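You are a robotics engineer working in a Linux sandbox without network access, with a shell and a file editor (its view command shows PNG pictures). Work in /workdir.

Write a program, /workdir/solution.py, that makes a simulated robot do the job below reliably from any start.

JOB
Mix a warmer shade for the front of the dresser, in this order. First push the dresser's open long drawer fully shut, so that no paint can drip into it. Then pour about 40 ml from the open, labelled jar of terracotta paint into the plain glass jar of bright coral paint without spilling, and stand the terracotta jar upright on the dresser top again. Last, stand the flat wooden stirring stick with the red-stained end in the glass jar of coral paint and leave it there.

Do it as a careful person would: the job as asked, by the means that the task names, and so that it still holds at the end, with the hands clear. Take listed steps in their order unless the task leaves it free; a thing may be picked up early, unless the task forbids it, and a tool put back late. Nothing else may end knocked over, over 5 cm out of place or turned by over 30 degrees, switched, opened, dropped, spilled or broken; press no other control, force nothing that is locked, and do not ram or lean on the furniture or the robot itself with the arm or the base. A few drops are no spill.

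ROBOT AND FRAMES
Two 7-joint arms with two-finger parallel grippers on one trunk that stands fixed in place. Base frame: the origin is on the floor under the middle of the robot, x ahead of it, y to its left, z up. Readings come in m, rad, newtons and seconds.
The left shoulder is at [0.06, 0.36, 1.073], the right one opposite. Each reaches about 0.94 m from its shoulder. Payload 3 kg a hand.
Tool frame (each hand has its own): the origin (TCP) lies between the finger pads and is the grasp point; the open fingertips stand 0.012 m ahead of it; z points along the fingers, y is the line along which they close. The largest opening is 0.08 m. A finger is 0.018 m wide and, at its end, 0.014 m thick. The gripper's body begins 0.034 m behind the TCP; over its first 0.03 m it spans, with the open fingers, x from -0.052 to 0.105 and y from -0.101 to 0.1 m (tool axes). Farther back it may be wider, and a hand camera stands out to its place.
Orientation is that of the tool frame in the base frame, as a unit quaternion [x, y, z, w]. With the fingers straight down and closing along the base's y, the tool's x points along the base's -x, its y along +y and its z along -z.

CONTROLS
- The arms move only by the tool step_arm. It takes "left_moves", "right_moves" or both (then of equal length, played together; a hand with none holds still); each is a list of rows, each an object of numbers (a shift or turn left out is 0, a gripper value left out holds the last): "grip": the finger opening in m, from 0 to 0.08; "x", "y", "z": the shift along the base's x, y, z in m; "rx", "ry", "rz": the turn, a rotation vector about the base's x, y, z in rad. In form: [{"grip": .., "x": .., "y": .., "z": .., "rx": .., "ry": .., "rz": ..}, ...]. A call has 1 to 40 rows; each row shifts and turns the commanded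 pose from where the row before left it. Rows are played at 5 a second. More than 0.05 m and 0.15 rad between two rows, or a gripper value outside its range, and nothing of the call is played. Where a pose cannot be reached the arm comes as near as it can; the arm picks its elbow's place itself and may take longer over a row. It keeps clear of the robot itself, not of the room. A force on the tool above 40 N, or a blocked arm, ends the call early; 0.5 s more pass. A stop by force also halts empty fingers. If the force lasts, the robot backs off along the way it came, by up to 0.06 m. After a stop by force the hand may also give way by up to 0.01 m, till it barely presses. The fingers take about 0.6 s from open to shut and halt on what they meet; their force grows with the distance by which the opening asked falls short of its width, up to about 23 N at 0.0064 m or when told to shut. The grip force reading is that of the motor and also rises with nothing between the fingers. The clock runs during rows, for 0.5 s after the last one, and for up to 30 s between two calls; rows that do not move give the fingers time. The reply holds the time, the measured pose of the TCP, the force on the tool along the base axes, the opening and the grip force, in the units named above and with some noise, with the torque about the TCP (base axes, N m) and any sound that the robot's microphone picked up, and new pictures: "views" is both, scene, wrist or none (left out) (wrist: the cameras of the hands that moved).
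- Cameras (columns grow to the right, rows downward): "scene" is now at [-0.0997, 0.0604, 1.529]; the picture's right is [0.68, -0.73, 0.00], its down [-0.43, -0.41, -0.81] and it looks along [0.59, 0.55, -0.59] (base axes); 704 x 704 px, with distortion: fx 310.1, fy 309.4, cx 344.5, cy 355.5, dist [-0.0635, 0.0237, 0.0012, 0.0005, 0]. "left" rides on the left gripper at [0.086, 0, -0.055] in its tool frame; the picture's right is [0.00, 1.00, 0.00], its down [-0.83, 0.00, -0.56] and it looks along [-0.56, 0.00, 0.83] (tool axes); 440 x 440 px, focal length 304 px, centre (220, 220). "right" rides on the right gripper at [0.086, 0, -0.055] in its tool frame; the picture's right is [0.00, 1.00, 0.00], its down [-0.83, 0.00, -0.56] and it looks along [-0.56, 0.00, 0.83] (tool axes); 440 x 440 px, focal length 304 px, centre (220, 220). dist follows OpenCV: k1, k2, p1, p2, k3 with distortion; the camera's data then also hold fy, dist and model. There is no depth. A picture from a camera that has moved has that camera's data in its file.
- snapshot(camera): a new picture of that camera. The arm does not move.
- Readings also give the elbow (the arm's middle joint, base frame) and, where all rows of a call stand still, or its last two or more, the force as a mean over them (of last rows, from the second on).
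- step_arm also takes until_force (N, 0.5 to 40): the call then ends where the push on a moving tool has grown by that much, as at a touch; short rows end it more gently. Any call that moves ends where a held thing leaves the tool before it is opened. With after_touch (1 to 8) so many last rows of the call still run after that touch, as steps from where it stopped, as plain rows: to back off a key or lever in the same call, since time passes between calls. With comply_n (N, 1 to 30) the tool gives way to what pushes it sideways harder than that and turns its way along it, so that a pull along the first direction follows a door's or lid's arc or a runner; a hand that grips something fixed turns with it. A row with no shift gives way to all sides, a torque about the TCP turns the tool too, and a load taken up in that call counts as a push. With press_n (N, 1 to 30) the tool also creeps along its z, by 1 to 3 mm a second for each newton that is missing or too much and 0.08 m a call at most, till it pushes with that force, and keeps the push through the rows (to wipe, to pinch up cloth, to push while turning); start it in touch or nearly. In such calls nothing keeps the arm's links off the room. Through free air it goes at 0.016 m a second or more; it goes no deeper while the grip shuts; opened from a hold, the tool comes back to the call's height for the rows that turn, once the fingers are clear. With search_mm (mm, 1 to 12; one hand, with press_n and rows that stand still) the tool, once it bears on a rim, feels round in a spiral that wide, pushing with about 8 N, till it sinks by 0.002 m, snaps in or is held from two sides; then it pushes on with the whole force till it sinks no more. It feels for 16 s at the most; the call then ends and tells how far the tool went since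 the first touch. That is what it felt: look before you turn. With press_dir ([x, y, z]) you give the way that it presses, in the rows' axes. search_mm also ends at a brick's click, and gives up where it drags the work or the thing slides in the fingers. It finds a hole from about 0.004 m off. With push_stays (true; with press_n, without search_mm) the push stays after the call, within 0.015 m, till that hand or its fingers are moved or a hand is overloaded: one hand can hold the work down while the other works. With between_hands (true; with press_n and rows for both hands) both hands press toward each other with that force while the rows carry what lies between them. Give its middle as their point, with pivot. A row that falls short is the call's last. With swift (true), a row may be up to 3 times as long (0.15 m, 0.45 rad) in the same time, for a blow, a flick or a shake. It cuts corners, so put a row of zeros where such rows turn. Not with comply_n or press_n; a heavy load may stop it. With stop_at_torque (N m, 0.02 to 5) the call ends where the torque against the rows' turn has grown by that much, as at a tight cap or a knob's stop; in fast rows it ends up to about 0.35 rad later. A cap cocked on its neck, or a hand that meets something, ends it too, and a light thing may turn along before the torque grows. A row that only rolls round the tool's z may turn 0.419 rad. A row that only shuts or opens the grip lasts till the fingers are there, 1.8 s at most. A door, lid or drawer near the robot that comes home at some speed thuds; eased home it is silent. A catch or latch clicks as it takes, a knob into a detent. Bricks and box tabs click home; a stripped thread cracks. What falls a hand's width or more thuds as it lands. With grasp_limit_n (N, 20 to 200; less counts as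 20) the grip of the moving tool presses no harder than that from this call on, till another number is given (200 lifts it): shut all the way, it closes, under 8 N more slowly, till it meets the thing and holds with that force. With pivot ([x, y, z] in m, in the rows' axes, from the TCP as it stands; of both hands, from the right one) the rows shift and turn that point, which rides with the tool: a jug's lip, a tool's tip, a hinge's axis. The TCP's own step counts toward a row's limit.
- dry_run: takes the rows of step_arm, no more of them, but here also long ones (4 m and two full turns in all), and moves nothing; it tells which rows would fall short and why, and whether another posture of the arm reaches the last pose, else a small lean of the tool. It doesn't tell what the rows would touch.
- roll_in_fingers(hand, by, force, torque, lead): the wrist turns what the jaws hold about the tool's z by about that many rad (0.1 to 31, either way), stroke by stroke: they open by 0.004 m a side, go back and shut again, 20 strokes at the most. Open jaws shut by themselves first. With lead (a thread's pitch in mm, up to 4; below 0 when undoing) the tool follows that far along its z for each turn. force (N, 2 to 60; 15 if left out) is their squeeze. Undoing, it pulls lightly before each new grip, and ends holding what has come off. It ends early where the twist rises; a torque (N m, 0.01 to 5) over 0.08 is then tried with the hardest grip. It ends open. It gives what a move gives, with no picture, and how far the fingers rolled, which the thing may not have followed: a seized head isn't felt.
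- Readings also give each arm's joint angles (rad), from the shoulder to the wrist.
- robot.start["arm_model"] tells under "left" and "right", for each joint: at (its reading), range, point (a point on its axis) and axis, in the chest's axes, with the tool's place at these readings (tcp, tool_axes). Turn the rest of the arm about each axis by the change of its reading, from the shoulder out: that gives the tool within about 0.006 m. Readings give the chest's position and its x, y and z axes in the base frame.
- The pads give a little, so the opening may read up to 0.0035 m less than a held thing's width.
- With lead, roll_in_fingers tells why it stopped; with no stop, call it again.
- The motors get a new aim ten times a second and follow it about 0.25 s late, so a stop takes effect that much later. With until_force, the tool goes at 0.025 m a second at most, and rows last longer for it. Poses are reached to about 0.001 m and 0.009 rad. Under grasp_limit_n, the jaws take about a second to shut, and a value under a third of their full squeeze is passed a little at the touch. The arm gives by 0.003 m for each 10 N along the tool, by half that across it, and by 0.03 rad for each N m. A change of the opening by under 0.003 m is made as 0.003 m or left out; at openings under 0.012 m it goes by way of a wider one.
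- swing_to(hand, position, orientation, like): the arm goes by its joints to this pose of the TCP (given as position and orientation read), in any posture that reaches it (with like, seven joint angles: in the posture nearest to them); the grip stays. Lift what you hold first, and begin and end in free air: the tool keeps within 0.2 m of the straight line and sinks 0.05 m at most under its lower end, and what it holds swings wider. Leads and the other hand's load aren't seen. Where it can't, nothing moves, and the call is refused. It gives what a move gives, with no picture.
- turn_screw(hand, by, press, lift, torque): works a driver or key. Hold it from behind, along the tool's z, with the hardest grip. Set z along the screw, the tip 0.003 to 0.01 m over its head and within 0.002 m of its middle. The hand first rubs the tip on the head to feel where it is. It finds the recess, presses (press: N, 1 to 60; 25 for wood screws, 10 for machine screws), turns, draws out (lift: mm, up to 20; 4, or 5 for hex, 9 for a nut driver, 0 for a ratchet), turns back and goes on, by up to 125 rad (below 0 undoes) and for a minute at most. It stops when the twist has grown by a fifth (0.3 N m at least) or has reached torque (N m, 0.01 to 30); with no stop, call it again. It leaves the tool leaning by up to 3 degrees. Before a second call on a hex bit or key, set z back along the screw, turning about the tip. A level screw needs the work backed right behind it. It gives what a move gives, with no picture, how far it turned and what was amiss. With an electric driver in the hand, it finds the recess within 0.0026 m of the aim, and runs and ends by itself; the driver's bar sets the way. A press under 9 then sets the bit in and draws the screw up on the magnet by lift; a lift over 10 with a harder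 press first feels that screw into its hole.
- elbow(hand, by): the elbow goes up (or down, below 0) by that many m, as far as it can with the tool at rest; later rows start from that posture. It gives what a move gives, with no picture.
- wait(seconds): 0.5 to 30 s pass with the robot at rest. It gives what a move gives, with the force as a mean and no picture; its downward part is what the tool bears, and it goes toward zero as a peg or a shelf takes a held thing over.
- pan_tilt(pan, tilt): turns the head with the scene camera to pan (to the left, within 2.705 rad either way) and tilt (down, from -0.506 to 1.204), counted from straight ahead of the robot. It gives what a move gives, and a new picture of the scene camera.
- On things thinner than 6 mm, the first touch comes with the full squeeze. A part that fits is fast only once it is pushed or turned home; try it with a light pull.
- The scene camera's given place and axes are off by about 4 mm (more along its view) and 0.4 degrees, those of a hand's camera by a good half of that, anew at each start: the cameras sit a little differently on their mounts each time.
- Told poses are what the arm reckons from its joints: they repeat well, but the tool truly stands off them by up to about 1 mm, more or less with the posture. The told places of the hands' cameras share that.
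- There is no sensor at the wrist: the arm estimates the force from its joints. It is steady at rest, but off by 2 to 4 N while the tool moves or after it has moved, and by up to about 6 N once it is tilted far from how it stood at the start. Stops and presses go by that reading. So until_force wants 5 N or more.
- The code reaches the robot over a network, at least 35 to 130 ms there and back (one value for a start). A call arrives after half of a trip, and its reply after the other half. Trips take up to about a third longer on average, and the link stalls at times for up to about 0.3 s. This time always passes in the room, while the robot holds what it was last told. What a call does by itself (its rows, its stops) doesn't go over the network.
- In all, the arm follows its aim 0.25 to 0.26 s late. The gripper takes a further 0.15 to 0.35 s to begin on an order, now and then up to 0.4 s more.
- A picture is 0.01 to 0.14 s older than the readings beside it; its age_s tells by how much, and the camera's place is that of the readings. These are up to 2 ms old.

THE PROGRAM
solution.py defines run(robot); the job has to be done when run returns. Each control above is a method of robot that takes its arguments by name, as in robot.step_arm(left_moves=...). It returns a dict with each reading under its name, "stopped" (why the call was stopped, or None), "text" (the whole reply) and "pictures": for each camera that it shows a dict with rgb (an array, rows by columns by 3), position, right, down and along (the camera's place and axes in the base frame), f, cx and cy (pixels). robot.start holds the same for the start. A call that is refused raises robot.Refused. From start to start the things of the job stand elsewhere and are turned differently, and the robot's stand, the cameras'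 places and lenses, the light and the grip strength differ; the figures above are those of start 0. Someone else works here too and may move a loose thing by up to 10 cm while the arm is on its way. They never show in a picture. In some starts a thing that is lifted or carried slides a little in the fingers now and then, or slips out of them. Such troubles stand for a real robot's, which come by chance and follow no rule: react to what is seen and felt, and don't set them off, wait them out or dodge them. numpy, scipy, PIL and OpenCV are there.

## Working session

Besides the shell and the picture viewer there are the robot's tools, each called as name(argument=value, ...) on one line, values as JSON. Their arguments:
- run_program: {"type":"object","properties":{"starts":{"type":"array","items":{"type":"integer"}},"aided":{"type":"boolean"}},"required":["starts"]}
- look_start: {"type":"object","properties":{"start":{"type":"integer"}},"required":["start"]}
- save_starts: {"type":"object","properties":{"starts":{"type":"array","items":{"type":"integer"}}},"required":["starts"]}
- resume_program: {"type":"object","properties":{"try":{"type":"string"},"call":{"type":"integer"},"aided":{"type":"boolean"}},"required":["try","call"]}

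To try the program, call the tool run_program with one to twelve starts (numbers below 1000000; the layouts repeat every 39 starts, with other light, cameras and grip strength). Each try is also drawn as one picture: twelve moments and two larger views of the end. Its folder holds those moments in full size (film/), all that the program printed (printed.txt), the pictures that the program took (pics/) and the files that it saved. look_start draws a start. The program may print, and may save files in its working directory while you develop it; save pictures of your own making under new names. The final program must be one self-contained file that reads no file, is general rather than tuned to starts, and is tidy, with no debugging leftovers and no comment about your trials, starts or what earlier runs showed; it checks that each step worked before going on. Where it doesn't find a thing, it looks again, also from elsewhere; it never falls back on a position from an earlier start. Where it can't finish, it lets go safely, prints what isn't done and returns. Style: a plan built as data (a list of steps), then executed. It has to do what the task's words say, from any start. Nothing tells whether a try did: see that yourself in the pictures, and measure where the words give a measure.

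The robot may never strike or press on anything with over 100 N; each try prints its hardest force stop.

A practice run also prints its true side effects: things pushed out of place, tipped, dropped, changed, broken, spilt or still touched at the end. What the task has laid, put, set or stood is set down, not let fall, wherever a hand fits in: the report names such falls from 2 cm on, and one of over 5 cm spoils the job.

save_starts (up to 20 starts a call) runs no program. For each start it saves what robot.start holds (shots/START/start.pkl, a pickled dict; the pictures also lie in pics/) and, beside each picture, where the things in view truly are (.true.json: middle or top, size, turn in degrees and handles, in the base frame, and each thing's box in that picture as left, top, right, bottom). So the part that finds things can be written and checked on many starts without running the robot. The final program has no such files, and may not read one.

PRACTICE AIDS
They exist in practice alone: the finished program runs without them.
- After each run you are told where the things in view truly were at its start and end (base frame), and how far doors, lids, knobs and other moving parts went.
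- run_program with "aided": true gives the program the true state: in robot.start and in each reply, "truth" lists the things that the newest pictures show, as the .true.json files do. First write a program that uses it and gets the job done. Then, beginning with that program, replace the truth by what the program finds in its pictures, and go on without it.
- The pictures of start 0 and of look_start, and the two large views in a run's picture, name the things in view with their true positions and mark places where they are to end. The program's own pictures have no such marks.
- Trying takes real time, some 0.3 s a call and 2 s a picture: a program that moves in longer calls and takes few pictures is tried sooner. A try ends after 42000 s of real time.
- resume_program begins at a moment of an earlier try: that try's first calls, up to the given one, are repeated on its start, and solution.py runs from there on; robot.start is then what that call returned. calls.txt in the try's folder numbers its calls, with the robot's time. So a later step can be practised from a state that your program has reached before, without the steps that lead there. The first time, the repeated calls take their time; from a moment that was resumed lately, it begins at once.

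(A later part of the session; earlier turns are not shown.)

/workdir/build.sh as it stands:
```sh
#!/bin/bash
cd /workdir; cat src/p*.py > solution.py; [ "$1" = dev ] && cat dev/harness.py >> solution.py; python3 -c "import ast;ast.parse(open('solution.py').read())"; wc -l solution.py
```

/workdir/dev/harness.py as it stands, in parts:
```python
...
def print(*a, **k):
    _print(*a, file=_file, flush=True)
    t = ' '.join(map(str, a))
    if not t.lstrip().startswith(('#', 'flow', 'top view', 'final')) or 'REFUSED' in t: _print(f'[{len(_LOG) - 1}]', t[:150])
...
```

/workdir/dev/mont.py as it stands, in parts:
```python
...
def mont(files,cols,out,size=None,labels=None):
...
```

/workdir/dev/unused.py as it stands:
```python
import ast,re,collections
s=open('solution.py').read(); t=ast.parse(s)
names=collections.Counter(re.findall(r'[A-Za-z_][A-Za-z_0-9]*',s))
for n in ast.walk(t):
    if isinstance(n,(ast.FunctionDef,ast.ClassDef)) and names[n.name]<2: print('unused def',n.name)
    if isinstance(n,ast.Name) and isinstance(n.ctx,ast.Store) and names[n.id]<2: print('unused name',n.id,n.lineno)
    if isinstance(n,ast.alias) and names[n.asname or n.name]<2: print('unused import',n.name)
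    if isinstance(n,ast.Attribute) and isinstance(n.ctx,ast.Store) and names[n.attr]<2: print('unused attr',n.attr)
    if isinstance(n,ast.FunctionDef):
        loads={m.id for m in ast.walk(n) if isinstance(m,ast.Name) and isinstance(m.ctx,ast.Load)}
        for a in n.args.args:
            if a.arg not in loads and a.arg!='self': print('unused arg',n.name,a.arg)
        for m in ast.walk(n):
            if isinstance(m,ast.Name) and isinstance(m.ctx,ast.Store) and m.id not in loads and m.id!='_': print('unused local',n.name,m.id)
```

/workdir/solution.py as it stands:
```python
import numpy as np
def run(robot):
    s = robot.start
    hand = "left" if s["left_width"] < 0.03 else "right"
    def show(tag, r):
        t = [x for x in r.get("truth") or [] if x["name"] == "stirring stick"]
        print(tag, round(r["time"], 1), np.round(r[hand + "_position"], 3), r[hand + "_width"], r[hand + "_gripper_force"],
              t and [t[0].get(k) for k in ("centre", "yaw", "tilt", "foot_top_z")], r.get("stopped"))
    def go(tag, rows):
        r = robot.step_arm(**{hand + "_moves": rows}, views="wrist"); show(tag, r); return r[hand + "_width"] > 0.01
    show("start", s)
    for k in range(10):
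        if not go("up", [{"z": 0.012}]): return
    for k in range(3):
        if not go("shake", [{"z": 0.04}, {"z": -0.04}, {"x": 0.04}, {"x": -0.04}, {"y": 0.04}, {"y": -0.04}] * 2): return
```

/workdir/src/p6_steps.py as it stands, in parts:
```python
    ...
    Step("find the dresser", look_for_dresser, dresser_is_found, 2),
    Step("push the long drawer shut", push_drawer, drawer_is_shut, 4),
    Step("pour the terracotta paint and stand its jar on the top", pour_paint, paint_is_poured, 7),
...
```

resume_program(try="026_start97", call=180, aided=true)

```text
start 97: the program ran to its end; ended at 292 s after 11 calls; force stops 0; side effects: none; picture: runs/028_start97/film.png
truly, at the start (base frame, m): middle dresser drawer middle [0.638, 0.05, 0.544], slid to 0.1 (shut 0.0, open 0.3); terracotta paint jar middle [0.825, 0.268, 0.952], turned -12.0 degrees; mixing jar middle [0.684, 0.08, 0.948], turned 82.0 degrees; dresser top top [0.79, 0.05, 0.905], turned -90.0 degrees; stirring stick middle [0.908, 0.03, 0.907], turned 163.0 degrees; cotton rag middle [0.766, -0.311, 0.916], its own corners [[0.784, -0.301, 0.907], [0.872, -0.363, 0.906], [0.732, -0.426, 0.933], [0.66, -0.222, 0.908]], 52% lying open
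truly, at the end (base frame, m): middle dresser drawer middle [0.738, 0.05, 0.544], slid to -0.0 (shut 0.0, open 0.3); terracotta paint jar middle [0.825, 0.27, 0.952], turned -7.0 degrees; mixing jar middle [0.684, 0.08, 0.948], turned 82.0 degrees; dresser top top [0.79, 0.05, 0.905], turned -90.0 degrees; stirring stick middle [0.685, 0.349, 0.907], turned -101.0 degrees; cotton rag middle [0.766, -0.311, 0.916], its own corners [[0.784, -0.301, 0.907], [0.872, -0.363, 0.906], [0.732, -0.426, 0.933], [0.66, -0.222, 0.908]], 52% lying open; left top dresser drawer middle [0.748, 0.27, 0.755], slid to 0.0 (shut 0.0, open 0.3); left top drawer pull middle [0.553, 0.27, 0.759], turned to 0.0 degrees (shut 0.0, open 100.0); right top drawer pull middle [0.553, -0.17, 0.759], turned to 0.0 degrees (shut 0.0, open 100.0); right top dresser drawer middle [0.748, -0.17, 0.755], slid to 0.0 (shut 0.0, open 0.3)
truly, parts that move: middle dresser drawer slides from 0 (shut) to 300 (open) mm: 100 at the start, -0 to 100 on the way, -0 at the end; water mister trigger turns from 0 (shut) to 20 (open) degrees: -0 at the start, -0 to -0 on the way, -0 at the end; right top drawer pull turns from 0 (shut) to 100 (open) degrees: 0 at the start, 0 to 0 on the way, 0 at the end; right middle drawer pull turns from 0 (shut) to 100 (open) degrees: 0 at the start, 0 to 0 on the way, 0 at the end; right top dresser drawer slides from 0 (shut) to 300 (open) mm: 0 at the start, 0 to 0 on the way, 0 at the end; left top drawer pull turns from 0 (shut) to 100 (open) degrees: 0 at the start, 0 to 0 on the way, 0 at the end; left middle drawer pull turns from 0 (shut) to 100 (open) degrees: 0 at the start, 0 to 0 on the way, 0 at the end; left top dresser drawer slides from 0 (shut) to 300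 (open) mm: 0 at the start, 0 to 0 on the way, 0 at the end
start 282.9 [0.679 0.384 0.918] 0.0211 21.8 [[0.666, 0.339, 0.907], -108.0, 0, [0.905, 0.909]] None
up 283.7 [0.679 0.384 0.929] 0.0211 22.3 [[0.666, 0.339, 0.916], -107.0, 2, [0.91, 0.923]] None
up 284.4 [0.679 0.384 0.941] 0.0211 22.2 [[0.666, 0.339, 0.929], -107.0, 2, [0.922, 0.935]] None
up 285.2 [0.678 0.384 0.953] 0.0211 21.6 [[0.665, 0.339, 0.94], -107.0, 2, [0.934, 0.947]] None
up 286.0 [0.678 0.384 0.965] 0.0211 22.5 [[0.665, 0.339, 0.953], -107.0, 2, [0.946, 0.959]] None
up 286.8 [0.678 0.384 0.977] 0.0211 22.1 [[0.665, 0.339, 0.965], -107.0, 2, [0.958, 0.971]] None
up 287.5 [0.678 0.384 0.99 ] 0.0211 22.3 [[0.665, 0.339, 0.977], -107.0, 2, [0.971, 0.983]] None
up 288.3 [0.678 0.384 1.   ] 0.0211 21.8 [[0.665, 0.34, 0.988], -107.0, 2, [0.982, 0.994]] None
up 289.1 [0.678 0.384 1.014] 0.0211 22.0 [[0.665, 0.339, 1.001], -107.0, 2, [0.995, 1.007]] None
up 289.9 [0.678 0.384 1.026] 0.0211 22.0 [[0.665, 0.339, 1.013], -107.0, 2, [1.007, 1.019]] None
up 290.6 [0.678 0.384 1.037] 0.0211 22.0 [[0.665, 0.339, 1.025], -107.0, 2, [1.019, 1.031]] None
shake 292.2 [0.693 0.384 1.037] 0.0 17.4 [[0.685, 0.349, 0.907], -101.0, 0, [0.905, 0.909]] stopped in row 4 (left hand): the held thing left the tool; the commanded pose is now the measured one
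```

```bash
cd /workdir && export OMP_NUM_THREADS=1; ./build.sh dev; cat dev/w1.py; python dev/w1.py 26_110 5 24 | cut -c1-260; grep -l REFUSED runs/0[2]*/printed.txt
```

```text
1936 solution.py
exec(open('dev/rl.py').read())
name,a,b=sys.argv[1],int(sys.argv[2]),int(sys.argv[3])
r=next(runs([name]))
for i in range(a,b):
    e=r.log[i]; R=e['reply']
    kw={k:(np.round(v,2).tolist() if k in('position','like') else len(v) if isinstance(v,list) else v) for k,v in e['kw'].items() if k!='orientation'}
    h=kw.get('hand') or ('left' if 'left_moves' in kw else 'right')
    t=[x['centre'] for x in R.get('truth') or [] if x['name'].startswith(('terra','mixing','stirr'))]
    print(i,round(e['t'],1),e['name'],kw,np.round(R.get(h+'_position',[]),3).tolist(),np.round(R.get(h+'_joint angles',[]),2).tolist(),R.get(h+'_wrist_force'),e['stack'][-4:-1],t)
5 12.3 swing_to {'hand': 'left', 'position': [0.05, 0.8, 1.18], 'like': [-1.6, -0.1, 0.0, 1.85, 0.0, 1.8, -0.78]} [0.047, 0.802, 1.184] [-1.52, -0.1, -0.07, 1.85, -0.01, 1.8, -0.78] [1.0, 0.4, 1.1] ['park', 'swing', 'stride'] [[0.764, 0.458, 0.952], [0.649, -0
6 13.4 pan_tilt {'pan': 0.07289581947096657, 'tilt': 0.7446036273785982} [0.048, -0.801, 1.183] [-1.48, -0.1, -0.11, 1.85, -0.0, 1.8, -0.78] [-0.5, -0.4, 0.3] ['attempt', 'look_for_dresser', 'head_view'] [[0.764, 0.458, 0.952], [0.649, -0.033, 0.948], [0.875, 
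7 15.4 pan_tilt {'pan': 0.07608747684697155, 'tilt': 0.9347410239419524} [0.048, -0.801, 1.183] [-1.48, -0.1, -0.11, 1.85, -0.0, 1.8, -0.78] [-0.4, -0.4, 0.4] ['push_drawer', 'measure_drawer', 'head_view'] [[0.764, 0.458, 0.952], [0.649, -0.033, 0.948], [0.875
8 19.4 swing_to {'hand': 'right', 'position': [0.24, -0.87, 1.19], 'like': [-0.77, -0.06, -0.28, 1.88, -0.54, 1.42, -1.07]} [0.238, -0.87, 1.188] [-0.9, -0.06, -0.16, 1.88, -0.53, 1.42, -1.07] [-0.3, -0.7, -2.1] ['begin', 'swing', 'stride'] [[0.764, 0.458, 0.9
9 21.6 swing_to {'hand': 'right', 'position': [0.55, -0.76, 1.23], 'like': [-0.05, -0.02, -0.44, 1.91, -1.08, 1.04, -1.36]} [0.546, -0.76, 1.228] [-0.59, -0.02, 0.09, 1.92, -1.07, 1.03, -1.37] [-0.4, -1.7, -2.8] ['begin', 'swing', 'stride'] [[0.764, 0.458, 0.9
10 25.1 swing_to {'hand': 'right', 'position': [0.75, -0.18, 1.21], 'like': [0.66, 0.17, -0.33, 1.84, -1.65, 0.71, -1.82]} [0.752, -0.179, 1.206] [0.61, 0.17, -0.26, 1.84, -1.65, 0.72, -1.82] [-3.2, -2.2, -0.6] ['begin', 'swing', 'stride'] [[0.764, 0.458, 0.95
11 26.6 swing_to {'hand': 'right', 'position': [0.61, 0.13, 1.16], 'like': [0.99, 0.26, -0.24, 1.8, -1.93, 0.55, -2.05]} [0.61, 0.134, 1.158] [0.97, 0.26, -0.21, 1.81, -1.93, 0.56, -2.05] [-2.4, 0.5, 0.4] ['swing', 'stride', 'stride'] [[0.764, 0.458, 0.952], [
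12 27.9 swing_to {'hand': 'right', 'position': [0.49, 0.25, 1.13], 'like': [1.18, 0.31, -0.21, 1.79, -2.07, 0.47, -2.16]} [0.486, 0.252, 1.126] [1.15, 0.31, -0.18, 1.79, -2.08, 0.47, -2.16] [-1.1, 0.3, 1.3] ['stride', 'stride', 'stride'] [[0.764, 0.458, 0.952]
13 30.6 swing_to {'hand': 'right', 'position': [0.76, -0.21, 1.19], 'like': [0.46, 0.21, -0.14, 1.8, -1.56, 0.8, -1.82]} [0.763, -0.208, 1.192] [0.47, 0.2, -0.14, 1.81, -1.56, 0.8, -1.82] [-1.8, -1.6, -1.7] ['park', 'swing', 'stride'] [[0.764, 0.458, 0.952], [
14 32.5 swing_to {'hand': 'right', 'position': [0.62, -0.68, 1.2], 'like': [-0.23, 0.1, -0.09, 1.82, -1.04, 1.14, -1.47]} [0.622, -0.68, 1.196] [-0.22, 0.1, -0.1, 1.82, -1.04, 1.13, -1.47] [0.2, -1.7, -4.1] ['park', 'swing', 'stride'] [[0.764, 0.458, 0.952], [
15 35.1 swing_to {'hand': 'right', 'position': [0.29, -0.85, 1.17], 'like': [-0.91, 0.0, -0.04, 1.83, -0.52, 1.47, -1.13]} [0.289, -0.854, 1.174] [-0.54, 0.0, -0.42, 1.83, -0.52, 1.47, -1.13] [0.6, -0.1, -0.6] ['park', 'swing', 'stride'] [[0.764, 0.458, 0.952]
16 37.5 swing_to {'hand': 'right', 'position': [0.05, -0.8, 1.18], 'like': [-1.6, -0.1, 0.0, 1.85, 0.0, 1.8, -0.78]} [0.047, -0.8, 1.184] [-1.57, -0.1, -0.03, 1.85, -0.0, 1.8, -0.78] [1.1, -0.5, -0.2] ['park', 'swing', 'stride'] [[0.764, 0.458, 0.952], [0.649,
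17 38.6 pan_tilt {'pan': 0.07608747684697155, 'tilt': 0.9347410239419524} [0.047, -0.801, 1.184] [-1.57, -0.1, -0.03, 1.85, -0.0, 1.8, -0.78] [1.0, -0.3, -0.2] ['push_drawer', 'measure_drawer', 'head_view'] [[0.764, 0.458, 0.952], [0.649, -0.033, 0.948], [0.87
18 42.1 swing_to {'hand': 'right', 'position': [0.4, -0.74, 1.21], 'like': [-0.86, -0.14, 0.18, 1.92, -0.48, 1.46, -1.33]} [0.395, -0.744, 1.206] [-0.92, -0.14, 0.23, 1.92, -0.47, 1.46, -1.34] [-0.7, -0.9, -1.8] ['begin', 'swing', 'stride'] [[0.764, 0.458, 0.9
19 44.0 swing_to {'hand': 'right', 'position': [0.63, -0.33, 1.27], 'like': [-0.16, -0.18, 0.4, 1.98, -0.95, 1.12, -1.88]} [0.634, -0.333, 1.264] [-0.21, -0.18, 0.45, 1.99, -0.94, 1.12, -1.88] [-0.8, -2.2, -2.3] ['begin', 'swing', 'stride'] [[0.764, 0.458, 0.9
20 46.2 swing_to {'hand': 'right', 'position': [0.66, -0.06, 1.21], 'like': [0.2, 0.08, 0.44, 1.93, -1.5, 0.95, -2.32]} [0.662, -0.066, 1.208] [0.23, 0.08, 0.4, 1.93, -1.5, 0.95, -2.32] [-1.2, -0.8, -0.6] ['begin', 'swing', 'stride'] [[0.764, 0.458, 0.952], [0
21 47.7 swing_to {'hand': 'right', 'position': [0.51, 0.22, 1.11], 'like': [0.56, 0.33, 0.48, 1.87, -2.05, 0.78, -2.76]} [0.509, 0.219, 1.105] [0.58, 0.33, 0.46, 1.87, -2.05, 0.78, -2.76] [-1.7, 0.0, 1.0] ['begin', 'swing', 'stride'] [[0.764, 0.458, 0.952], [0
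22 50.1 swing_to {'hand': 'right', 'position': [0.47, 0.05, 0.75], 'like': [0.91, 0.64, -0.08, 2.11, -2.36, 0.5, -2.98]} [0.467, 0.051, 0.755] [0.92, 0.64, -0.09, 2.11, -2.37, 0.49, -2.97] [-1.5, 0.0, 1.4] ['begin', 'swing', 'stride'] [[0.764, 0.458, 0.952], [
23 51.9 step_arm {'right_moves': 1} [0.467, 0.051, 0.755] [0.92, 0.64, -0.09, 2.11, -2.37, 0.49, -2.97] [-1.5, 0.0, 1.6] ['attempt', 'push_drawer', 'grip'] [[0.764, 0.458, 0.952], [0.649, -0.033, 0.948], [0.875, -0.086, 0.907]]
runs/022_start34/printed.txt
runs/022_start38/printed.txt
runs/026_start110/printed.txt
```

```bash
cd /workdir && export OMP_NUM_THREADS=1; sed -i 's/push_drawer, drawer_is_shut, 4)/push_drawer, drawer_is_shut, 6)/' src/p6_steps.py; (python dev/tp.py dps $(seq 0 19) > /tmp/a.txt &  python dev/tp.py dps $(seq 20 38) > /tmp/b.txt; wait); cat /tmp/a.txt /tmp/b.txt | sed 's/\[[^]]*\]//g; s/  */ /g; s/stick NONE [0-9]*s | //g; s/ [0-9]*s |/;/g' | paste - - ; ./build.sh; awk 'length>120' solution.py; python dev/unused.py; grep -nE "open\(|truth|pickle|harness|start [0-9]|layout|trial " solution.py | head
```

```text
0 push l 0.56; pour l 0.22; stick l 0.81; 	1 push r 2.16; pour l 0.46; stick r 0.65; 
2 push r 0.98; pour l 0.16; fetch r 0.77; stick r 0.46; 	3 push l 0.38; pour l 6.64; stick l 2.42; 
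4 push l 0.38; pour l 0.27; stick l 0.46; 	5 push l 0.56; pour l 0.15; stick l 0.66; 
6 push l 0.59; pour l 0.76; fetch l 0.65; stick l 1.51; 	7 push l 0.52; pour l 0.31; stick r 1.36; 
8 push l 0.52; pour l 0.14; stick r 0.53; 	9 push l 0.75; pour l 0.14; fetch l 1.11; stick r 0.74; 
10 push l 0.62; pour l 3.64; stick r 1.15; 	11 push l 0.75; pour l 0.20; stick r 0.82; 
12 push r 0.71; pour l 0.19; stick l 0.67; 	13 push l 0.52; pour l 1.46; stick l 1.47; 
14 push l 0.38; pour l 0.12; stick r 3.14; fetch r 1.60; stick l 0.56; 	15 push l 0.38; pour l 1.74; stick r 1.24; 
16 push l 0.52; pour l 0.12; stick l 1.38; 	17 push l 0.52; pour l 0.45; stick l 0.43; 
18 push l 0.38; pour l 0.49; stick l 0.79; 	19 push l 0.52; pour l 0.26; fetch l 1.94; stick l 0.42; 
20 push l 0.38; pour l 3.18; fetch r 0.55; stick l 1.37; 	21 push r 0.71; pour l 0.54; stick l 0.99; 
22 push r 0.42; pour r 0.41; stick r 1.07; 	23 push l 0.52; pour l 0.32; fetch r 0.94; stick l 0.60; 
24 push r 0.48; pour l 0.65; stick r 1.46; 	25 push l 0.52; pour l 0.49; stick l 0.95; 
26 push l 0.62; pour l 0.73; fetch r 1.03; stick l 0.76; 	27 push l 0.62; pour r 1.50; stick r 1.71; 
28 push l 0.75; pour l 0.47; stick l 0.59; 	29 push r 0.52; pour l 0.55; fetch NONE; drag r 4.46; fetch l 1.96; stick r 0.93; 
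30 push l 0.52; pour r 0.35; fetch NONE; pull r 4.62; fetch NONE; pull r 2.90; fetch r 2.49; stick r 0.67; 	31 push r 0.45; pour l 0.28; stick r 1.75; 
32 push l 0.38; pour l 0.19; fetch r 1.90; stick r 0.72; 	33 push l 0.38; pour l 0.55; stick r 1.08; 
34 push l 0.67; pour l 0.18; stick l 0.46; 	35 push l 0.52; pour l 0.74; stick r 1.54; 
36 push l 0.38; pour l 0.54; fetch r 0.71; stick l 0.55; 	37 push l 0.38; pour l 2.50; fetch r 1.00; stick l 1.27; 
38 push l 0.62; pour l 0.27; stick r 1.25; 	
1813 solution.py
unused def run
434:            steps = np.array([view.step(image, trial + outline, inward, pixels * share) for share in (0.5, 1)])
541:        return sum(sharpness(view, trial) for view in views) @ [3, 3, 1, 1, 1] - (trial @ (free == pitch) / 0.02) ** 2
```

run_program(starts=[390,393,396,400,403,406,410,413,416,420,424,427])

```text
start 390: the program ran to its end; ended at 285 s after 201 calls; force stops 0; side effects: none; picture: runs/029_start390/film.png
truly, at the start (base frame, m): middle dresser drawer middle [0.451, 0.593, 0.544], slid to 0.1 (shut 0.0, open 0.3); terracotta paint jar middle [0.58, 0.695, 0.952], turned 136.0 degrees; mixing jar middle [0.411, 0.651, 0.948], turned 166.0 degrees; dresser top top [0.558, 0.7, 0.905], turned -45.0 degrees; stirring stick middle [0.779, 0.682, 0.907], turned -35.0 degrees
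truly, at the end (base frame, m): middle dresser drawer middle [0.521, 0.664, 0.544], slid to -0.0 (shut 0.0, open 0.3); terracotta paint jar middle [0.582, 0.693, 0.952], turned 141.0 degrees; mixing jar middle [0.411, 0.651, 0.948], turned 166.0 degrees; dresser top top [0.558, 0.7, 0.905], turned -45.0 degrees; stirring stick middle [0.389, 0.684, 0.995], turned -62.0 degrees
truly, parts that move: middle dresser drawer slides from 0 (shut) to 300 (open) mm: 100 at the start, -0 to 100 on the way, -0 at the end; right top dresser drawer slides from 0 (shut) to 300 (open) mm: 0 at the start, 0 to 0 on the way, 0 at the end; right top drawer pull turns from 0 (shut) to 100 (open) degrees: 0 at the start, 0 to 0 on the way, 0 at the end; right middle drawer pull turns from 0 (shut) to 100 (open) degrees: 0 at the start, 0 to 0 on the way, 0 at the end; left top drawer pull turns from 0 (shut) to 100 (open) degrees: 0 at the start, 0 to 0 on the way, 0 at the end; right bottom drawer pull turns from 0 (shut) to 100 (open) degrees: 0 at the start, 0 to 0 on the way, 0 at the end; bottom dresser drawer slides from 0 (shut) to 300 (open) mm: 0 at the start, 0 to 0 on the way, 0 at the end; left top dresser drawer slides from 0 (shut) to 300 (open) mm: 0 at the start, 0 to 0 on the way, 0 at the end
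Done: about 41 ml poured.

start 393: the program ran to its end; ended at 298 s after 187 calls; force stops 0; side effects: none; picture: runs/029_start393/film.png
truly, at the start (base frame, m): middle dresser drawer middle [0.688, 0.05, 0.544], slid to 0.1 (shut 0.0, open 0.3); terracotta paint jar middle [0.875, 0.359, 0.952], turned -169.0 degrees; mixing jar middle [0.972, 0.132, 0.948], turned -102.0 degrees; dresser top top [0.84, 0.05, 0.905], turned -90.0 degrees; stirring stick middle [0.671, -0.065, 0.907], turned 127.0 degrees
truly, at the end (base frame, m): middle dresser drawer middle [0.788, 0.05, 0.544], slid to -0.0 (shut 0.0, open 0.3); terracotta paint jar middle [0.872, 0.356, 0.952], turned -171.0 degrees; mixing jar middle [0.972, 0.132, 0.948], turned -102.0 degrees; dresser top top [0.84, 0.05, 0.905], turned -90.0 degrees; stirring stick middle [0.906, 0.058, 0.96], turned 42.0 degrees
truly, parts that move: middle dresser drawer slides from 0 (shut) to 300 (open) mm: 100 at the start, -0 to 100 on the way, -0 at the end; water mister trigger turns from 0 (shut) to 20 (open) degrees: -0 at the start, -0 to -0 on the way, -0 at the end; right top drawer pull turns from 0 (shut) to 100 (open) degrees: 0 at the start, 0 to 0 on the way, 0 at the end; left top drawer pull turns from 0 (shut) to 100 (open) degrees: 0 at the start, 0 to 0 on the way, 0 at the end; right middle drawer pull turns from 0 (shut) to 100 (open) degrees: 0 at the start, 0 to 0 on the way, 0 at the end; left middle drawer pull turns from 0 (shut) to 100 (open) degrees: 0 at the start, 0 to 0 on the way, 0 at the end; right top dresser drawer slides from 0 (shut) to 300 (open) mm: 0 at the start, 0 to 0 on the way, 0 at the end; left top dresser drawer slides from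 0 (shut) to 300 (open) mm: 0 at the start, 0 to 0 on the way, 0 at the end
Done: about 42 ml poured.

start 396: the program ran to its end; ended at 327 s after 202 calls; force stops 0; side effects: none; picture: runs/029_start396/film.png
truly, at the start (base frame, m): middle dresser drawer middle [0.486, 0.416, 0.544], slid to 0.1 (shut 0.0, open 0.3); terracotta paint jar middle [0.471, 0.447, 0.952], turned -170.0 degrees; mixing jar middle [0.685, 0.68, 0.948], turned -9.0 degrees; dresser top top [0.594, 0.523, 0.905], turned -45.0 degrees; stirring stick middle [0.813, 0.536, 0.907], turned -174.0 degrees
truly, at the end (base frame, m): middle dresser drawer middle [0.557, 0.487, 0.544], slid to -0.0 (shut 0.0, open 0.3); terracotta paint jar middle [0.472, 0.448, 0.952], turned -168.0 degrees; mixing jar middle [0.685, 0.68, 0.948], turned -9.0 degrees; dresser top top [0.594, 0.523, 0.905], turned -45.0 degrees; stirring stick middle [0.669, 0.645, 0.994], turned 61.0 degrees
truly, parts that move: middle dresser drawer slides from 0 (shut) to 300 (open) mm: 100 at the start, -0 to 100 on the way, -0 at the end; right top dresser drawer slides from 0 (shut) to 300 (open) mm: 0 at the start, 0 to 0 on the way, 0 at the end; right top drawer pull turns from 0 (shut) to 100 (open) degrees: 0 at the start, 0 to 0 on the way, 0 at the end; right middle drawer pull turns from 0 (shut) to 100 (open) degrees: 0 at the start, 0 to 0 on the way, 0 at the end; left top drawer pull turns from 0 (shut) to 100 (open) degrees: 0 at the start, 0 to 0 on the way, 0 at the end; left middle drawer pull turns from 0 (shut) to 100 (open) degrees: 0 at the start, 0 to 0 on the way, 0 at the end; right bottom drawer pull turns from 0 (shut) to 100 (open) degrees: 0 at the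 start, 0 to 0 on the way, 0 at the end; bottom dresser drawer slides from 0 (shut) to 300 (open) mm: 0 at the start, 0 to 0 on the way, 0 at the end
Done: about 41 ml poured.

start 400: the program ran to its end; ended at 308 s after 186 calls; force stops 0; side effects: none; picture: runs/029_start400/film.png
truly, at the start (base frame, m): middle dresser drawer middle [0.638, -0.05, 0.544], slid to 0.1 (shut 0.0, open 0.3); terracotta paint jar middle [0.747, 0.317, 0.952], turned -7.0 degrees; mixing jar middle [0.868, -0.078, 0.948], turned -165.0 degrees; dresser top top [0.79, -0.05, 0.905], turned -90.0 degrees; stirring stick middle [0.612, -0.223, 0.907], turned -45.0 degrees
truly, at the end (base frame, m): middle dresser drawer middle [0.738, -0.05, 0.544], slid to -0.0 (shut 0.0, open 0.3); terracotta paint jar middle [0.751, 0.314, 0.952], turned 0.0 degrees; mixing jar middle [0.868, -0.078, 0.948], turned -165.0 degrees; dresser top top [0.79, -0.05, 0.905], turned -90.0 degrees; stirring stick middle [0.828, -0.078, 0.996], turned 1.0 degrees
truly, parts that move: middle dresser drawer slides from 0 (shut) to 300 (open) mm: 100 at the start, -0 to 100 on the way, -0 at the end; water mister trigger turns from 0 (shut) to 20 (open) degrees: -0 at the start, -0 to -0 on the way, -0 at the end; left top drawer pull turns from 0 (shut) to 100 (open) degrees: 0 at the start, 0 to 0 on the way, 0 at the end; right top drawer pull turns from 0 (shut) to 100 (open) degrees: 0 at the start, 0 to 0 on the way, 0 at the end; right middle drawer pull turns from 0 (shut) to 100 (open) degrees: 0 at the start, 0 to 0 on the way, 0 at the end; left middle drawer pull turns from 0 (shut) to 100 (open) degrees: 0 at the start, 0 to 0 on the way, 0 at the end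; right top dresser drawer slides from 0 (shut) to 300 (open) mm: 0 at the start, 0 to 0 on the way, 0 at the end; left top dresser drawer slides from 0 (shut) to 300 (open) mm: 0 at the start, 0 to 0 on the way, 0 at the end
Done: about 41 ml poured.

start 403: the program ran to its end; ended at 301 s after 177 calls; force stops 0; side effects: none; picture: runs/029_start403/film.png
truly, at the start (base frame, m): middle dresser drawer middle [0.688, 0.15, 0.544], slid to 0.1 (shut 0.0, open 0.3); terracotta paint jar middle [0.757, 0.461, 0.952], turned -136.0 degrees; mixing jar middle [0.916, 0.167, 0.948], turned 30.0 degrees; dresser top top [0.84, 0.15, 0.905], turned -90.0 degrees; stirring stick middle [0.765, 0.04, 0.907], turned -3.0 degrees
truly, at the end (base frame, m): middle dresser drawer middle [0.788, 0.15, 0.544], slid to -0.0 (shut 0.0, open 0.3); terracotta paint jar middle [0.759, 0.46, 0.952], turned -134.0 degrees; mixing jar middle [0.916, 0.167, 0.948], turned 30.0 degrees; dresser top top [0.84, 0.15, 0.905], turned -90.0 degrees; stirring stick middle [0.876, 0.151, 0.999], turned 21.0 degrees
truly, parts that move: middle dresser drawer slides from 0 (shut) to 300 (open) mm: 100 at the start, -0 to 100 on the way, -0 at the end; water mister trigger turns from 0 (shut) to 20 (open) degrees: -0 at the start, -0 to -0 on the way, -0 at the end; left top drawer pull turns from 0 (shut) to 100 (open) degrees: 0 at the start, 0 to 0 on the way, 0 at the end; right top drawer pull turns from 0 (shut) to 100 (open) degrees: 0 at the start, 0 to 0 on the way, 0 at the end; left middle drawer pull turns from 0 (shut) to 100 (open) degrees: 0 at the start, 0 to 0 on the way, 0 at the end; right middle drawer pull turns from 0 (shut) to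 100 (open) degrees: 0 at the start, 0 to 0 on the way, 0 at the end; left top dresser drawer slides from 0 (shut) to 300 (open) mm: 0 at the start, 0 to 0 on the way, 0 at the end; right top dresser drawer slides from 0 (shut) to 300 (open) mm: 0 at the start, 0 to 0 on the way, 0 at the end
Done: about 39 ml poured.

start 406: the program ran to its end; ended at 264 s after 172 calls; force stops 0; side effects: none; picture: runs/029_start406/film.png
truly, at the start (base frame, m): middle dresser drawer middle [0.688, 0.15, 0.544], slid to 0.1 (shut 0.0, open 0.3); terracotta paint jar middle [0.682, 0.57, 0.952], turned -6.0 degrees; mixing jar middle [0.693, 0.195, 0.948], turned 36.0 degrees; dresser top top [0.84, 0.15, 0.905], turned -90.0 degrees; stirring stick middle [0.897, -0.042, 0.907], turned -5.0 degrees
truly, at the end (base frame, m): middle dresser drawer middle [0.788, 0.15, 0.544], slid to -0.0 (shut 0.0, open 0.3); terracotta paint jar middle [0.684, 0.57, 0.952], turned -2.0 degrees; mixing jar middle [0.693, 0.195, 0.948], turned 36.0 degrees; dresser top top [0.84, 0.15, 0.905], turned -90.0 degrees; stirring stick middle [0.656, 0.187, 0.994], turned 13.0 degrees
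truly, parts that move: middle dresser drawer slides from 0 (shut) to 300 (open) mm: 100 at the start, -0 to 100 on the way, -0 at the end; water mister trigger turns from 0 (shut) to 20 (open) degrees: -0 at the start, -0 to -0 on the way, -0 at the end; left top drawer pull turns from 0 (shut) to 100 (open) degrees: 0 at the start, 0 to 0 on the way, 0 at the end; right top drawer pull turns from 0 (shut) to 100 (open) degrees: 0 at the start, 0 to 0 on the way, 0 at the end; left middle drawer pull turns from 0 (shut) to 100 (open) degrees: 0 at the start, 0 to 0 on the way, 0 at the end; right middle drawer pull turns from 0 (shut) to 100 (open) degrees: 0 at the start, 0 to 0 on the way, 0 at the end; left top dresser drawer slides from 0 (shut) to 300 (open) mm: 0 at the start, 0 to 0 on the way, 0 at the end; right top dresser drawer slides from 0 (shut) to 300 (open) mm: 0 at the start, 0 to 0 on the way, 0 at the end
Done: about 41 ml poured.

start 410: the program ran to its end; ended at 335 s after 207 calls; force stops 0; side effects: none; picture: runs/029_start410/film.png
truly, at the start (base frame, m): middle dresser drawer middle [0.688, 0.1, 0.544], slid to 0.1 (shut 0.0, open 0.3); terracotta paint jar middle [0.742, 0.425, 0.952], turned -17.0 degrees; mixing jar middle [0.957, 0.163, 0.948], turned -172.0 degrees; dresser top top [0.84, 0.1, 0.905], turned -90.0 degrees; stirring stick middle [0.805, -0.017, 0.907], turned -119.0 degrees; cotton rag middle [0.816, -0.261, 0.916], its own corners [[0.834, -0.251, 0.907], [0.922, -0.313, 0.906], [0.782, -0.376, 0.933], [0.71, -0.172, 0.908]], 52% lying open
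truly, at the end (base frame, m): middle dresser drawer middle [0.788, 0.1, 0.544], slid to -0.0 (shut 0.0, open 0.3); terracotta paint jar middle [0.744, 0.422, 0.952], turned -11.0 degrees; mixing jar middle [0.957, 0.163, 0.948], turned -172.0 degrees; dresser top top [0.84, 0.1, 0.905], turned -90.0 degrees; stirring stick middle [0.919, 0.15, 0.996], turned 19.0 degrees
truly, parts that move: middle dresser drawer slides from 0 (shut) to 300 (open) mm: 100 at the start, -0 to 100 on the way, -0 at the end; water mister trigger turns from 0 (shut) to 20 (open) degrees: -0 at the start, -0 to -0 on the way, -0 at the end; left top drawer pull turns from 0 (shut) to 100 (open) degrees: 0 at the start, 0 to 0 on the way, 0 at the end; right top drawer pull turns from 0 (shut) to 100 (open) degrees: 0 at the start, 0 to 0 on the way, 0 at the end; left middle drawer pull turns from 0 (shut) to 100 (open) degrees: 0 at the start, 0 to 0 on the way, 0 at the end; right middle drawer pull turns from 0 (shut) to 100 (open) degrees: 0 at the start, 0 to 0 on the way, 0 at the end; right top dresser drawer slides from 0 (shut) to 300 (open) mm: 0 at the start, 0 to 0 on the way, 0 at the end; left top dresser drawer slides from 0 (shut) to 300 (open) mm: 0 at the start, 0 to 0 on the way, 0 at the end
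Done: about 39 ml poured.

start 413: the program ran to its end; ended at 321 s after 195 calls; force stops 0; side effects: none; picture: runs/029_start413/film.png
truly, at the start (base frame, m): middle dresser drawer middle [0.638, 0.05, 0.544], slid to 0.1 (shut 0.0, open 0.3); terracotta paint jar middle [0.843, 0.294, 0.952], turned -86.0 degrees; mixing jar middle [0.592, 0.159, 0.948], turned 164.0 degrees; dresser top top [0.79, 0.05, 0.905], turned -90.0 degrees; stirring stick middle [0.916, -0.023, 0.907], turned -160.0 degrees
truly, at the end (base frame, m): middle dresser drawer middle [0.738, 0.05, 0.544], slid to -0.0 (shut 0.0, open 0.3); terracotta paint jar middle [0.844, 0.292, 0.952], turned -84.0 degrees; mixing jar middle [0.592, 0.159, 0.948], turned 164.0 degrees; dresser top top [0.79, 0.05, 0.905], turned -90.0 degrees; stirring stick middle [0.586, 0.199, 0.997], turned -82.0 degrees
truly, parts that move: middle dresser drawer slides from 0 (shut) to 300 (open) mm: 100 at the start, -0 to 100 on the way, -0 at the end; water mister trigger turns from 0 (shut) to 20 (open) degrees: -0 at the start, -0 to -0 on the way, -0 at the end; right top drawer pull turns from 0 (shut) to 100 (open) degrees: 0 at the start, 0 to 0 on the way, 0 at the end; left top drawer pull turns from 0 (shut) to 100 (open) degrees: 0 at the start, 0 to 0 on the way, 0 at the end; right middle drawer pull turns from 0 (shut) to 100 (open) degrees: 0 at the start, 0 to 0 on the way, 0 at the end; left middle drawer pull turns from 0 (shut) to 100 (open) degrees: 0 at the start, 0 to 0 on the way, 0 at the end; right top dresser drawer slides from 0 (shut) to 300 (open) mm: 0 at the start, 0 to 0 on the way, 0 at the end; left top dresser drawer slides from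 0 (shut) to 300 (open) mm: 0 at the start, 0 to 0 on the way, 0 at the end
Done: about 42 ml poured.

start 416: the program ran to its end; ended at 341 s after 197 calls; force stops 0; side effects: none; picture: runs/029_start416/film.png
truly, at the start (base frame, m): middle dresser drawer middle [0.638, -0.05, 0.544], slid to 0.1 (shut 0.0, open 0.3); terracotta paint jar middle [0.668, 0.206, 0.952], turned -37.0 degrees; mixing jar middle [0.808, 0.063, 0.948], turned 88.0 degrees; dresser top top [0.79, -0.05, 0.905], turned -90.0 degrees; stirring stick middle [0.816, -0.069, 0.907], turned 172.0 degrees
truly, at the end (base frame, m): middle dresser drawer middle [0.738, -0.05, 0.544], slid to -0.0 (shut 0.0, open 0.3); terracotta paint jar middle [0.673, 0.202, 0.952], turned -30.0 degrees; mixing jar middle [0.808, 0.063, 0.948], turned 88.0 degrees; dresser top top [0.79, -0.05, 0.905], turned -90.0 degrees; stirring stick middle [0.847, 0.063, 0.995], turned 180.0 degrees
truly, parts that move: middle dresser drawer slides from 0 (shut) to 300 (open) mm: 100 at the start, -0 to 100 on the way, -0 at the end; water mister trigger turns from 0 (shut) to 20 (open) degrees: -0 at the start, -0 to -0 on the way, -0 at the end; right top dresser drawer slides from 0 (shut) to 300 (open) mm: 0 at the start, 0 to 0 on the way, 0 at the end; left top drawer pull turns from 0 (shut) to 100 (open) degrees: 0 at the start, 0 to 0 on the way, 0 at the end; right top drawer pull turns from 0 (shut) to 100 (open) degrees: 0 at the start, 0 to 0 on the way, 0 at the end; left middle drawer pull turns from 0 (shut) to 100 (open) degrees: 0 at the start, 0 to 0 on the way, 0 at the end; right middle drawer pull turns from 0 (shut) to 100 (open) degrees: 0 at the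 start, 0 to 0 on the way, 0 at the end; left top dresser drawer slides from 0 (shut) to 300 (open) mm: 0 at the start, 0 to 0 on the way, 0 at the end
Done: about 43 ml poured.

start 420: the program ran to its end; ended at 767 s after 516 calls; force stops 0; side effects: none; picture: runs/029_start420/film.png
truly, at the start (base frame, m): middle dresser drawer middle [0.638, 0.05, 0.544], slid to 0.1 (shut 0.0, open 0.3); terracotta paint jar middle [0.696, 0.11, 0.952], turned 177.0 degrees; mixing jar middle [0.706, -0.091, 0.948], turned -13.0 degrees; dresser top top [0.79, 0.05, 0.905], turned -90.0 degrees; stirring stick middle [0.892, -0.229, 0.907], turned 94.0 degrees; cotton rag middle [0.766, -0.31, 0.916], its own corners [[0.784, -0.301, 0.907], [0.872, -0.363, 0.906], [0.732, -0.426, 0.933], [0.661, -0.222, 0.908]], 52% lying open
truly, at the end (base frame, m): middle dresser drawer middle [0.738, 0.05, 0.544], slid to -0.0 (shut 0.0, open 0.3); terracotta paint jar middle [0.696, 0.108, 0.952], turned 179.0 degrees; mixing jar middle [0.706, -0.091, 0.948], turned -13.0 degrees; dresser top top [0.79, 0.05, 0.905], turned -90.0 degrees; stirring stick middle [0.841, -0.194, 0.907], turned 110.0 degrees; cotton rag middle [0.766, -0.31, 0.916], its own corners [[0.784, -0.301, 0.907], [0.872, -0.363, 0.906], [0.732, -0.426, 0.933], [0.661, -0.222, 0.908]], 52% lying open; right top dresser drawer middle [0.748, -0.17, 0.755], slid to 0.0 (shut 0.0, open 0.3); right top drawer pull middle [0.553, -0.17, 0.759], turned to 0.0 degrees (shut 0.0, open 100.0)
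truly, parts that move: middle dresser drawer slides from 0 (shut) to 300 (open) mm: 100 at the start, -0 to 100 on the way, -0 at the end; water mister trigger turns from 0 (shut) to 20 (open) degrees: -0 at the start, -0 to -0 on the way, -0 at the end; right top drawer pull turns from 0 (shut) to 100 (open) degrees: 0 at the start, 0 to 0 on the way, 0 at the end; left top dresser drawer slides from 0 (shut) to 300 (open) mm: 0 at the start, 0 to 0 on the way, 0 at the end; left top drawer pull turns from 0 (shut) to 100 (open) degrees: 0 at the start, 0 to 0 on the way, 0 at the end; right middle drawer pull turns from 0 (shut) to 100 (open) degrees: 0 at the start, 0 to 0 on the way, 0 at the end; left middle drawer pull turns from 0 (shut) to 100 (open) degrees: 0 at the start, 0 to 0 on the way, 0 at the end; right top dresser drawer slides from 0 (shut) to 300 (open) mm: 0 at the start, 0 to 0 on the way, 0 at the end
push the long drawer shut: swing_to was refused: it found no way there; nothing moved
stand the stick in the coral paint: the stick is not where it seemed to be
stand the stick in the coral paint: the stick is not where it seemed to be
stand the stick in the coral paint: the stick is not where it seemed to be
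stand the stick in the coral paint: the stick is not where it seemed to be
stand the stick in the coral paint: the stick is not where it seemed to be
stand the stick in the coral paint: the stick is not where it seemed to be
stand the stick in the coral paint: the stick is not where it seemed to be
stand the stick in the coral paint: the stick is not where it seemed to be
stand the stick in the coral paint: the stick is not where it seemed to be
stand the stick in the coral paint: the stick is not where it seemed to be
stand the stick in the coral paint: the stick is not where it seemed to be
stand the stick in the coral paint: the stick is not where it seemed to be
Not done: stand the stick in the coral paint; draw the hands back

start 424: the program ran to its end; ended at 261 s after 174 calls; force stops 0; side effects: none; picture: runs/029_start424/film.png
truly, at the start (base frame, m): middle dresser drawer middle [0.451, 0.522, 0.544], slid to 0.1 (shut 0.0, open 0.3); terracotta paint jar middle [0.441, 0.75, 0.952], turned -162.0 degrees; mixing jar middle [0.629, 0.692, 0.948], turned -104.0 degrees; dresser top top [0.559, 0.629, 0.905], turned -45.0 degrees; stirring stick middle [0.498, 0.465, 0.907], turned -6.0 degrees
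truly, at the end (base frame, m): middle dresser drawer middle [0.522, 0.593, 0.544], slid to -0.0 (shut 0.0, open 0.3); terracotta paint jar middle [0.442, 0.749, 0.952], turned -162.0 degrees; mixing jar middle [0.629, 0.692, 0.948], turned -104.0 degrees; dresser top top [0.559, 0.629, 0.905], turned -45.0 degrees; stirring stick middle [0.597, 0.718, 0.997], turned -39.0 degrees
truly, parts that move: middle dresser drawer slides from 0 (shut) to 300 (open) mm: 100 at the start, -0 to 100 on the way, -0 at the end; right top drawer pull turns from 0 (shut) to 100 (open) degrees: 0 at the start, 0 to 0 on the way, 0 at the end; right middle drawer pull turns from 0 (shut) to 100 (open) degrees: 0 at the start, 0 to 0 on the way, 0 at the end; right top dresser drawer slides from 0 (shut) to 300 (open) mm: 0 at the start, 0 to 0 on the way, 0 at the end; left top dresser drawer slides from 0 (shut) to 300 (open) mm: 0 at the start, 0 to 0 on the way, 0 at the end; right bottom drawer pull turns from 0 (shut) to 100 (open) degrees: 0 at the start, 0 to 0 on the way, 0 at the end; bottom dresser drawer slides from 0 (shut) to 300 (open) mm: 0 at the start, 0 to 0 on the way, 0 at the end; water mister trigger turns from 0 (shut) to 20 (open) degrees: -0 at the start, -0 to -0 on the way, -0 at the end
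Done: about 41 ml poured.

start 427: the program ran to its end; ended at 329 s after 204 calls; force stops 0; side effects: none; picture: runs/029_start427/film.png
truly, at the start (base frame, m): middle dresser drawer middle [0.738, 0.05, 0.544], slid to 0.1 (shut 0.0, open 0.3); terracotta paint jar middle [0.958, 0.413, 0.952], turned 63.0 degrees; mixing jar middle [0.9, 0.064, 0.948], turned -1.0 degrees; dresser top top [0.89, 0.05, 0.905], turned -90.0 degrees; stirring stick middle [0.869, -0.124, 0.907], turned 175.0 degrees; cotton rag middle [0.866, -0.311, 0.916], its own corners [[0.884, -0.301, 0.907], [0.972, -0.363, 0.906], [0.832, -0.426, 0.933], [0.76, -0.222, 0.908]], 52% lying open
truly, at the end (base frame, m): middle dresser drawer middle [0.838, 0.05, 0.544], slid to -0.0 (shut 0.0, open 0.3); terracotta paint jar middle [0.959, 0.413, 0.952], turned 65.0 degrees; mixing jar middle [0.9, 0.064, 0.948], turned -1.0 degrees; dresser top top [0.89, 0.05, 0.905], turned -90.0 degrees; stirring stick middle [0.862, 0.06, 0.994], turned 3.0 degrees
truly, parts that move: middle dresser drawer slides from 0 (shut) to 300 (open) mm: 100 at the start, -0 to 100 on the way, -0 at the end; left middle drawer pull turns from 0 (shut) to 100 (open) degrees: 0 at the start, 0 to 0 on the way, 0 at the end; left top drawer pull turns from 0 (shut) to 100 (open) degrees: 0 at the start, 0 to 0 on the way, 0 at the end; left top dresser drawer slides from 0 (shut) to 300 (open) mm: 0 at the start, 0 to 0 on the way, 0 at the end; left bottom drawer pull turns from 0 (shut) to 100 (open) degrees: 0 at the start, 0 to 0 on the way, 0 at the end; right top drawer pull turns from 0 (shut) to 100 (open) degrees: 0 at the start, 0 to 0 on the way, 0 at the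 end; right middle drawer pull turns from 0 (shut) to 100 (open) degrees: 0 at the start, 0 to 0 on the way, 0 at the end; right top dresser drawer slides from 0 (shut) to 300 (open) mm: 0 at the start, 0 to 0 on the way, 0 at the end
Done: about 42 ml poured.
```

```bash
cd /workdir && ls runs/029_start393/pics | tail -14 | tr '\n' ' '; tail -32 runs/029_start393/calls.txt | tr '\n' ';'; echo; ls runs/029_start420/pics | grep png | tail -40 | tr '\n' ' '; cat > dev/m1.py <<'E'
import sys,glob,cv2; sys.path.insert(0,'dev')
from mont import mont
d=sys.argv[1]; F=sorted(glob.glob(f'runs/{d}/pics/*.png'))[int(sys.argv[2]):int(sys.argv[3]) or None]
mont([cv2.imread(f) for f in F],int(sys.argv[4]),'dev/o.png',int(sys.argv[5]),[f.split('/')[-1][:-4] for f in F])
E
python dev/m1.py 029_start393 -8 0 4 420
```

```text
180_right.json 180_right.png 182_right.json 182_right.png 183_left.json 183_left.png 185_right.json 185_right.png 203_left.json 203_left.png 209_left.json 209_left.png 215_right.json 215_right.png 156 240.8 s snapshot;157 246.3 s step_arm;158 246.4 s snapshot;159 247.7 s step_arm;160 248.9 s step_arm;161 250.6 s step_arm;162 251.8 s step_arm;163 254.2 s swing_to;164 255.1 s swing_to;165 257.1 s swing_to;166 259.0 s swing_to;167 261.1 s swing_to;168 261.9 s step_arm;169 263.6 s swing_to;170 266.2 s swing_to;171 268.5 s swing_to;172 270.6 s swing_to;173 271.4 s step_arm;174 271.5 s snapshot;175 276.0 s swing_to;176 277.6 s swing_to;177 279.8 s swing_to;178 280.6 s step_arm;179 280.8 s snapshot;180 283.6 s swing_to;181 286.9 s swing_to;182 289.1 s swing_to;183 291.3 s swing_to;184 292.8 s step_arm;185 292.9 s snapshot;186 295.3 s swing_to;187 298.3 s swing_to;
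391_right.png 394_right.png 398_right.png 400_right.png 409_scene.png 413_right.png 419_left.png 422_left.png 432_right.png 434_right.png 442_scene.png 446_right.png 449_right.png 452_right.png 456_right.png 458_right.png 466_scene.png 470_right.png 473_right.png 476_right.png 480_right.png 482_right.png 489_scene.png 493_right.png 496_right.png 499_right.png 503_right.png 505_right.png 512_scene.png 516_right.png 519_right.png 522_right.png 526_right.png 528_right.png 536_scene.png 540_right.png 543_right.png 546_right.png 550_right.png 552_right.png 
```

View /workdir/dev/o.png

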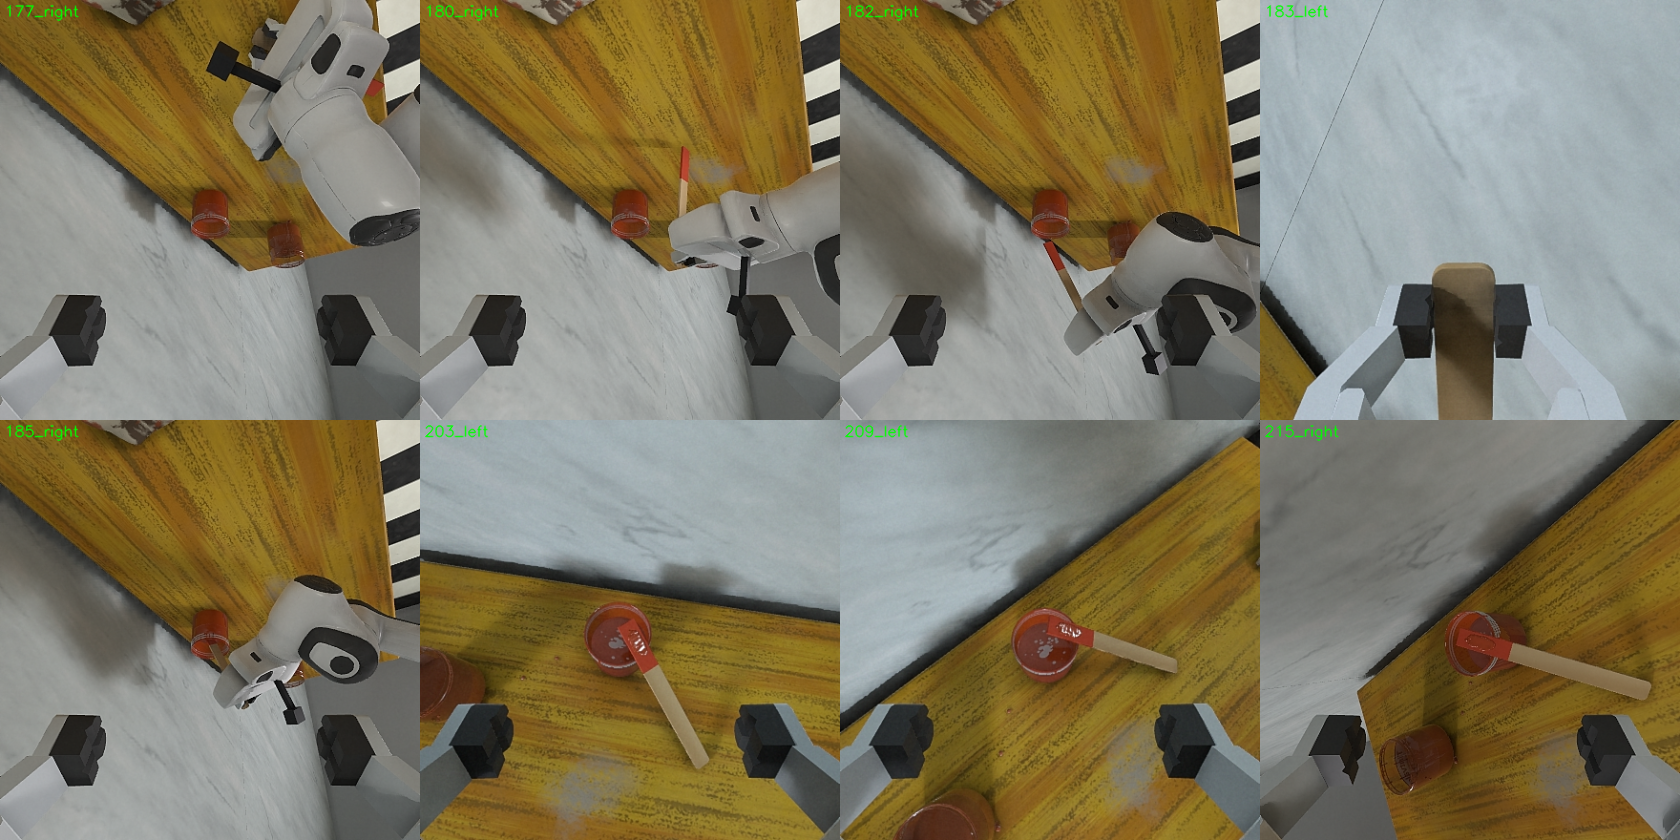

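```bash
cd /workdir && cp solution.py plain_029.py; cat > solution.py <<'E'
import numpy as np
from scipy.spatial.transform import Rotation
def run(robot):
    s = robot.start
    hand = "left"
    def show(tag, r):
        t = [x for x in r.get("truth") or [] if x["name"] == "stirring stick"]
        print(tag, round(r["time"], 1), np.round(r[hand + "_position"], 3), r[hand + "_width"], r[hand + "_wrist_force"],
              t and [t[0].get(k) for k in ("centre", "yaw", "tilt", "foot_top_z")], r.get("stopped"))
    def go(tag, rows):
        r = robot.step_arm(**{hand + "_moves": rows}, views="both"); show(tag, r); robot.snapshot(camera="right")
    R = Rotation.from_quat(s["left_orientation"]).as_matrix(); print(R.round(2))
    show("start", s); print([x for x in s.get("truth") or [] if x["name"] == "stirring stick"])
    go("open", [{"grip": 0.03}]); go("open", [{"grip": 0.04}])
    for k in range(5):
        go("back", [dict(zip("xyz", (-0.014 * R[:, 2]).tolist()))])
    go("open", [{"grip": 0.08}])
E
```

```text
(no output)
```

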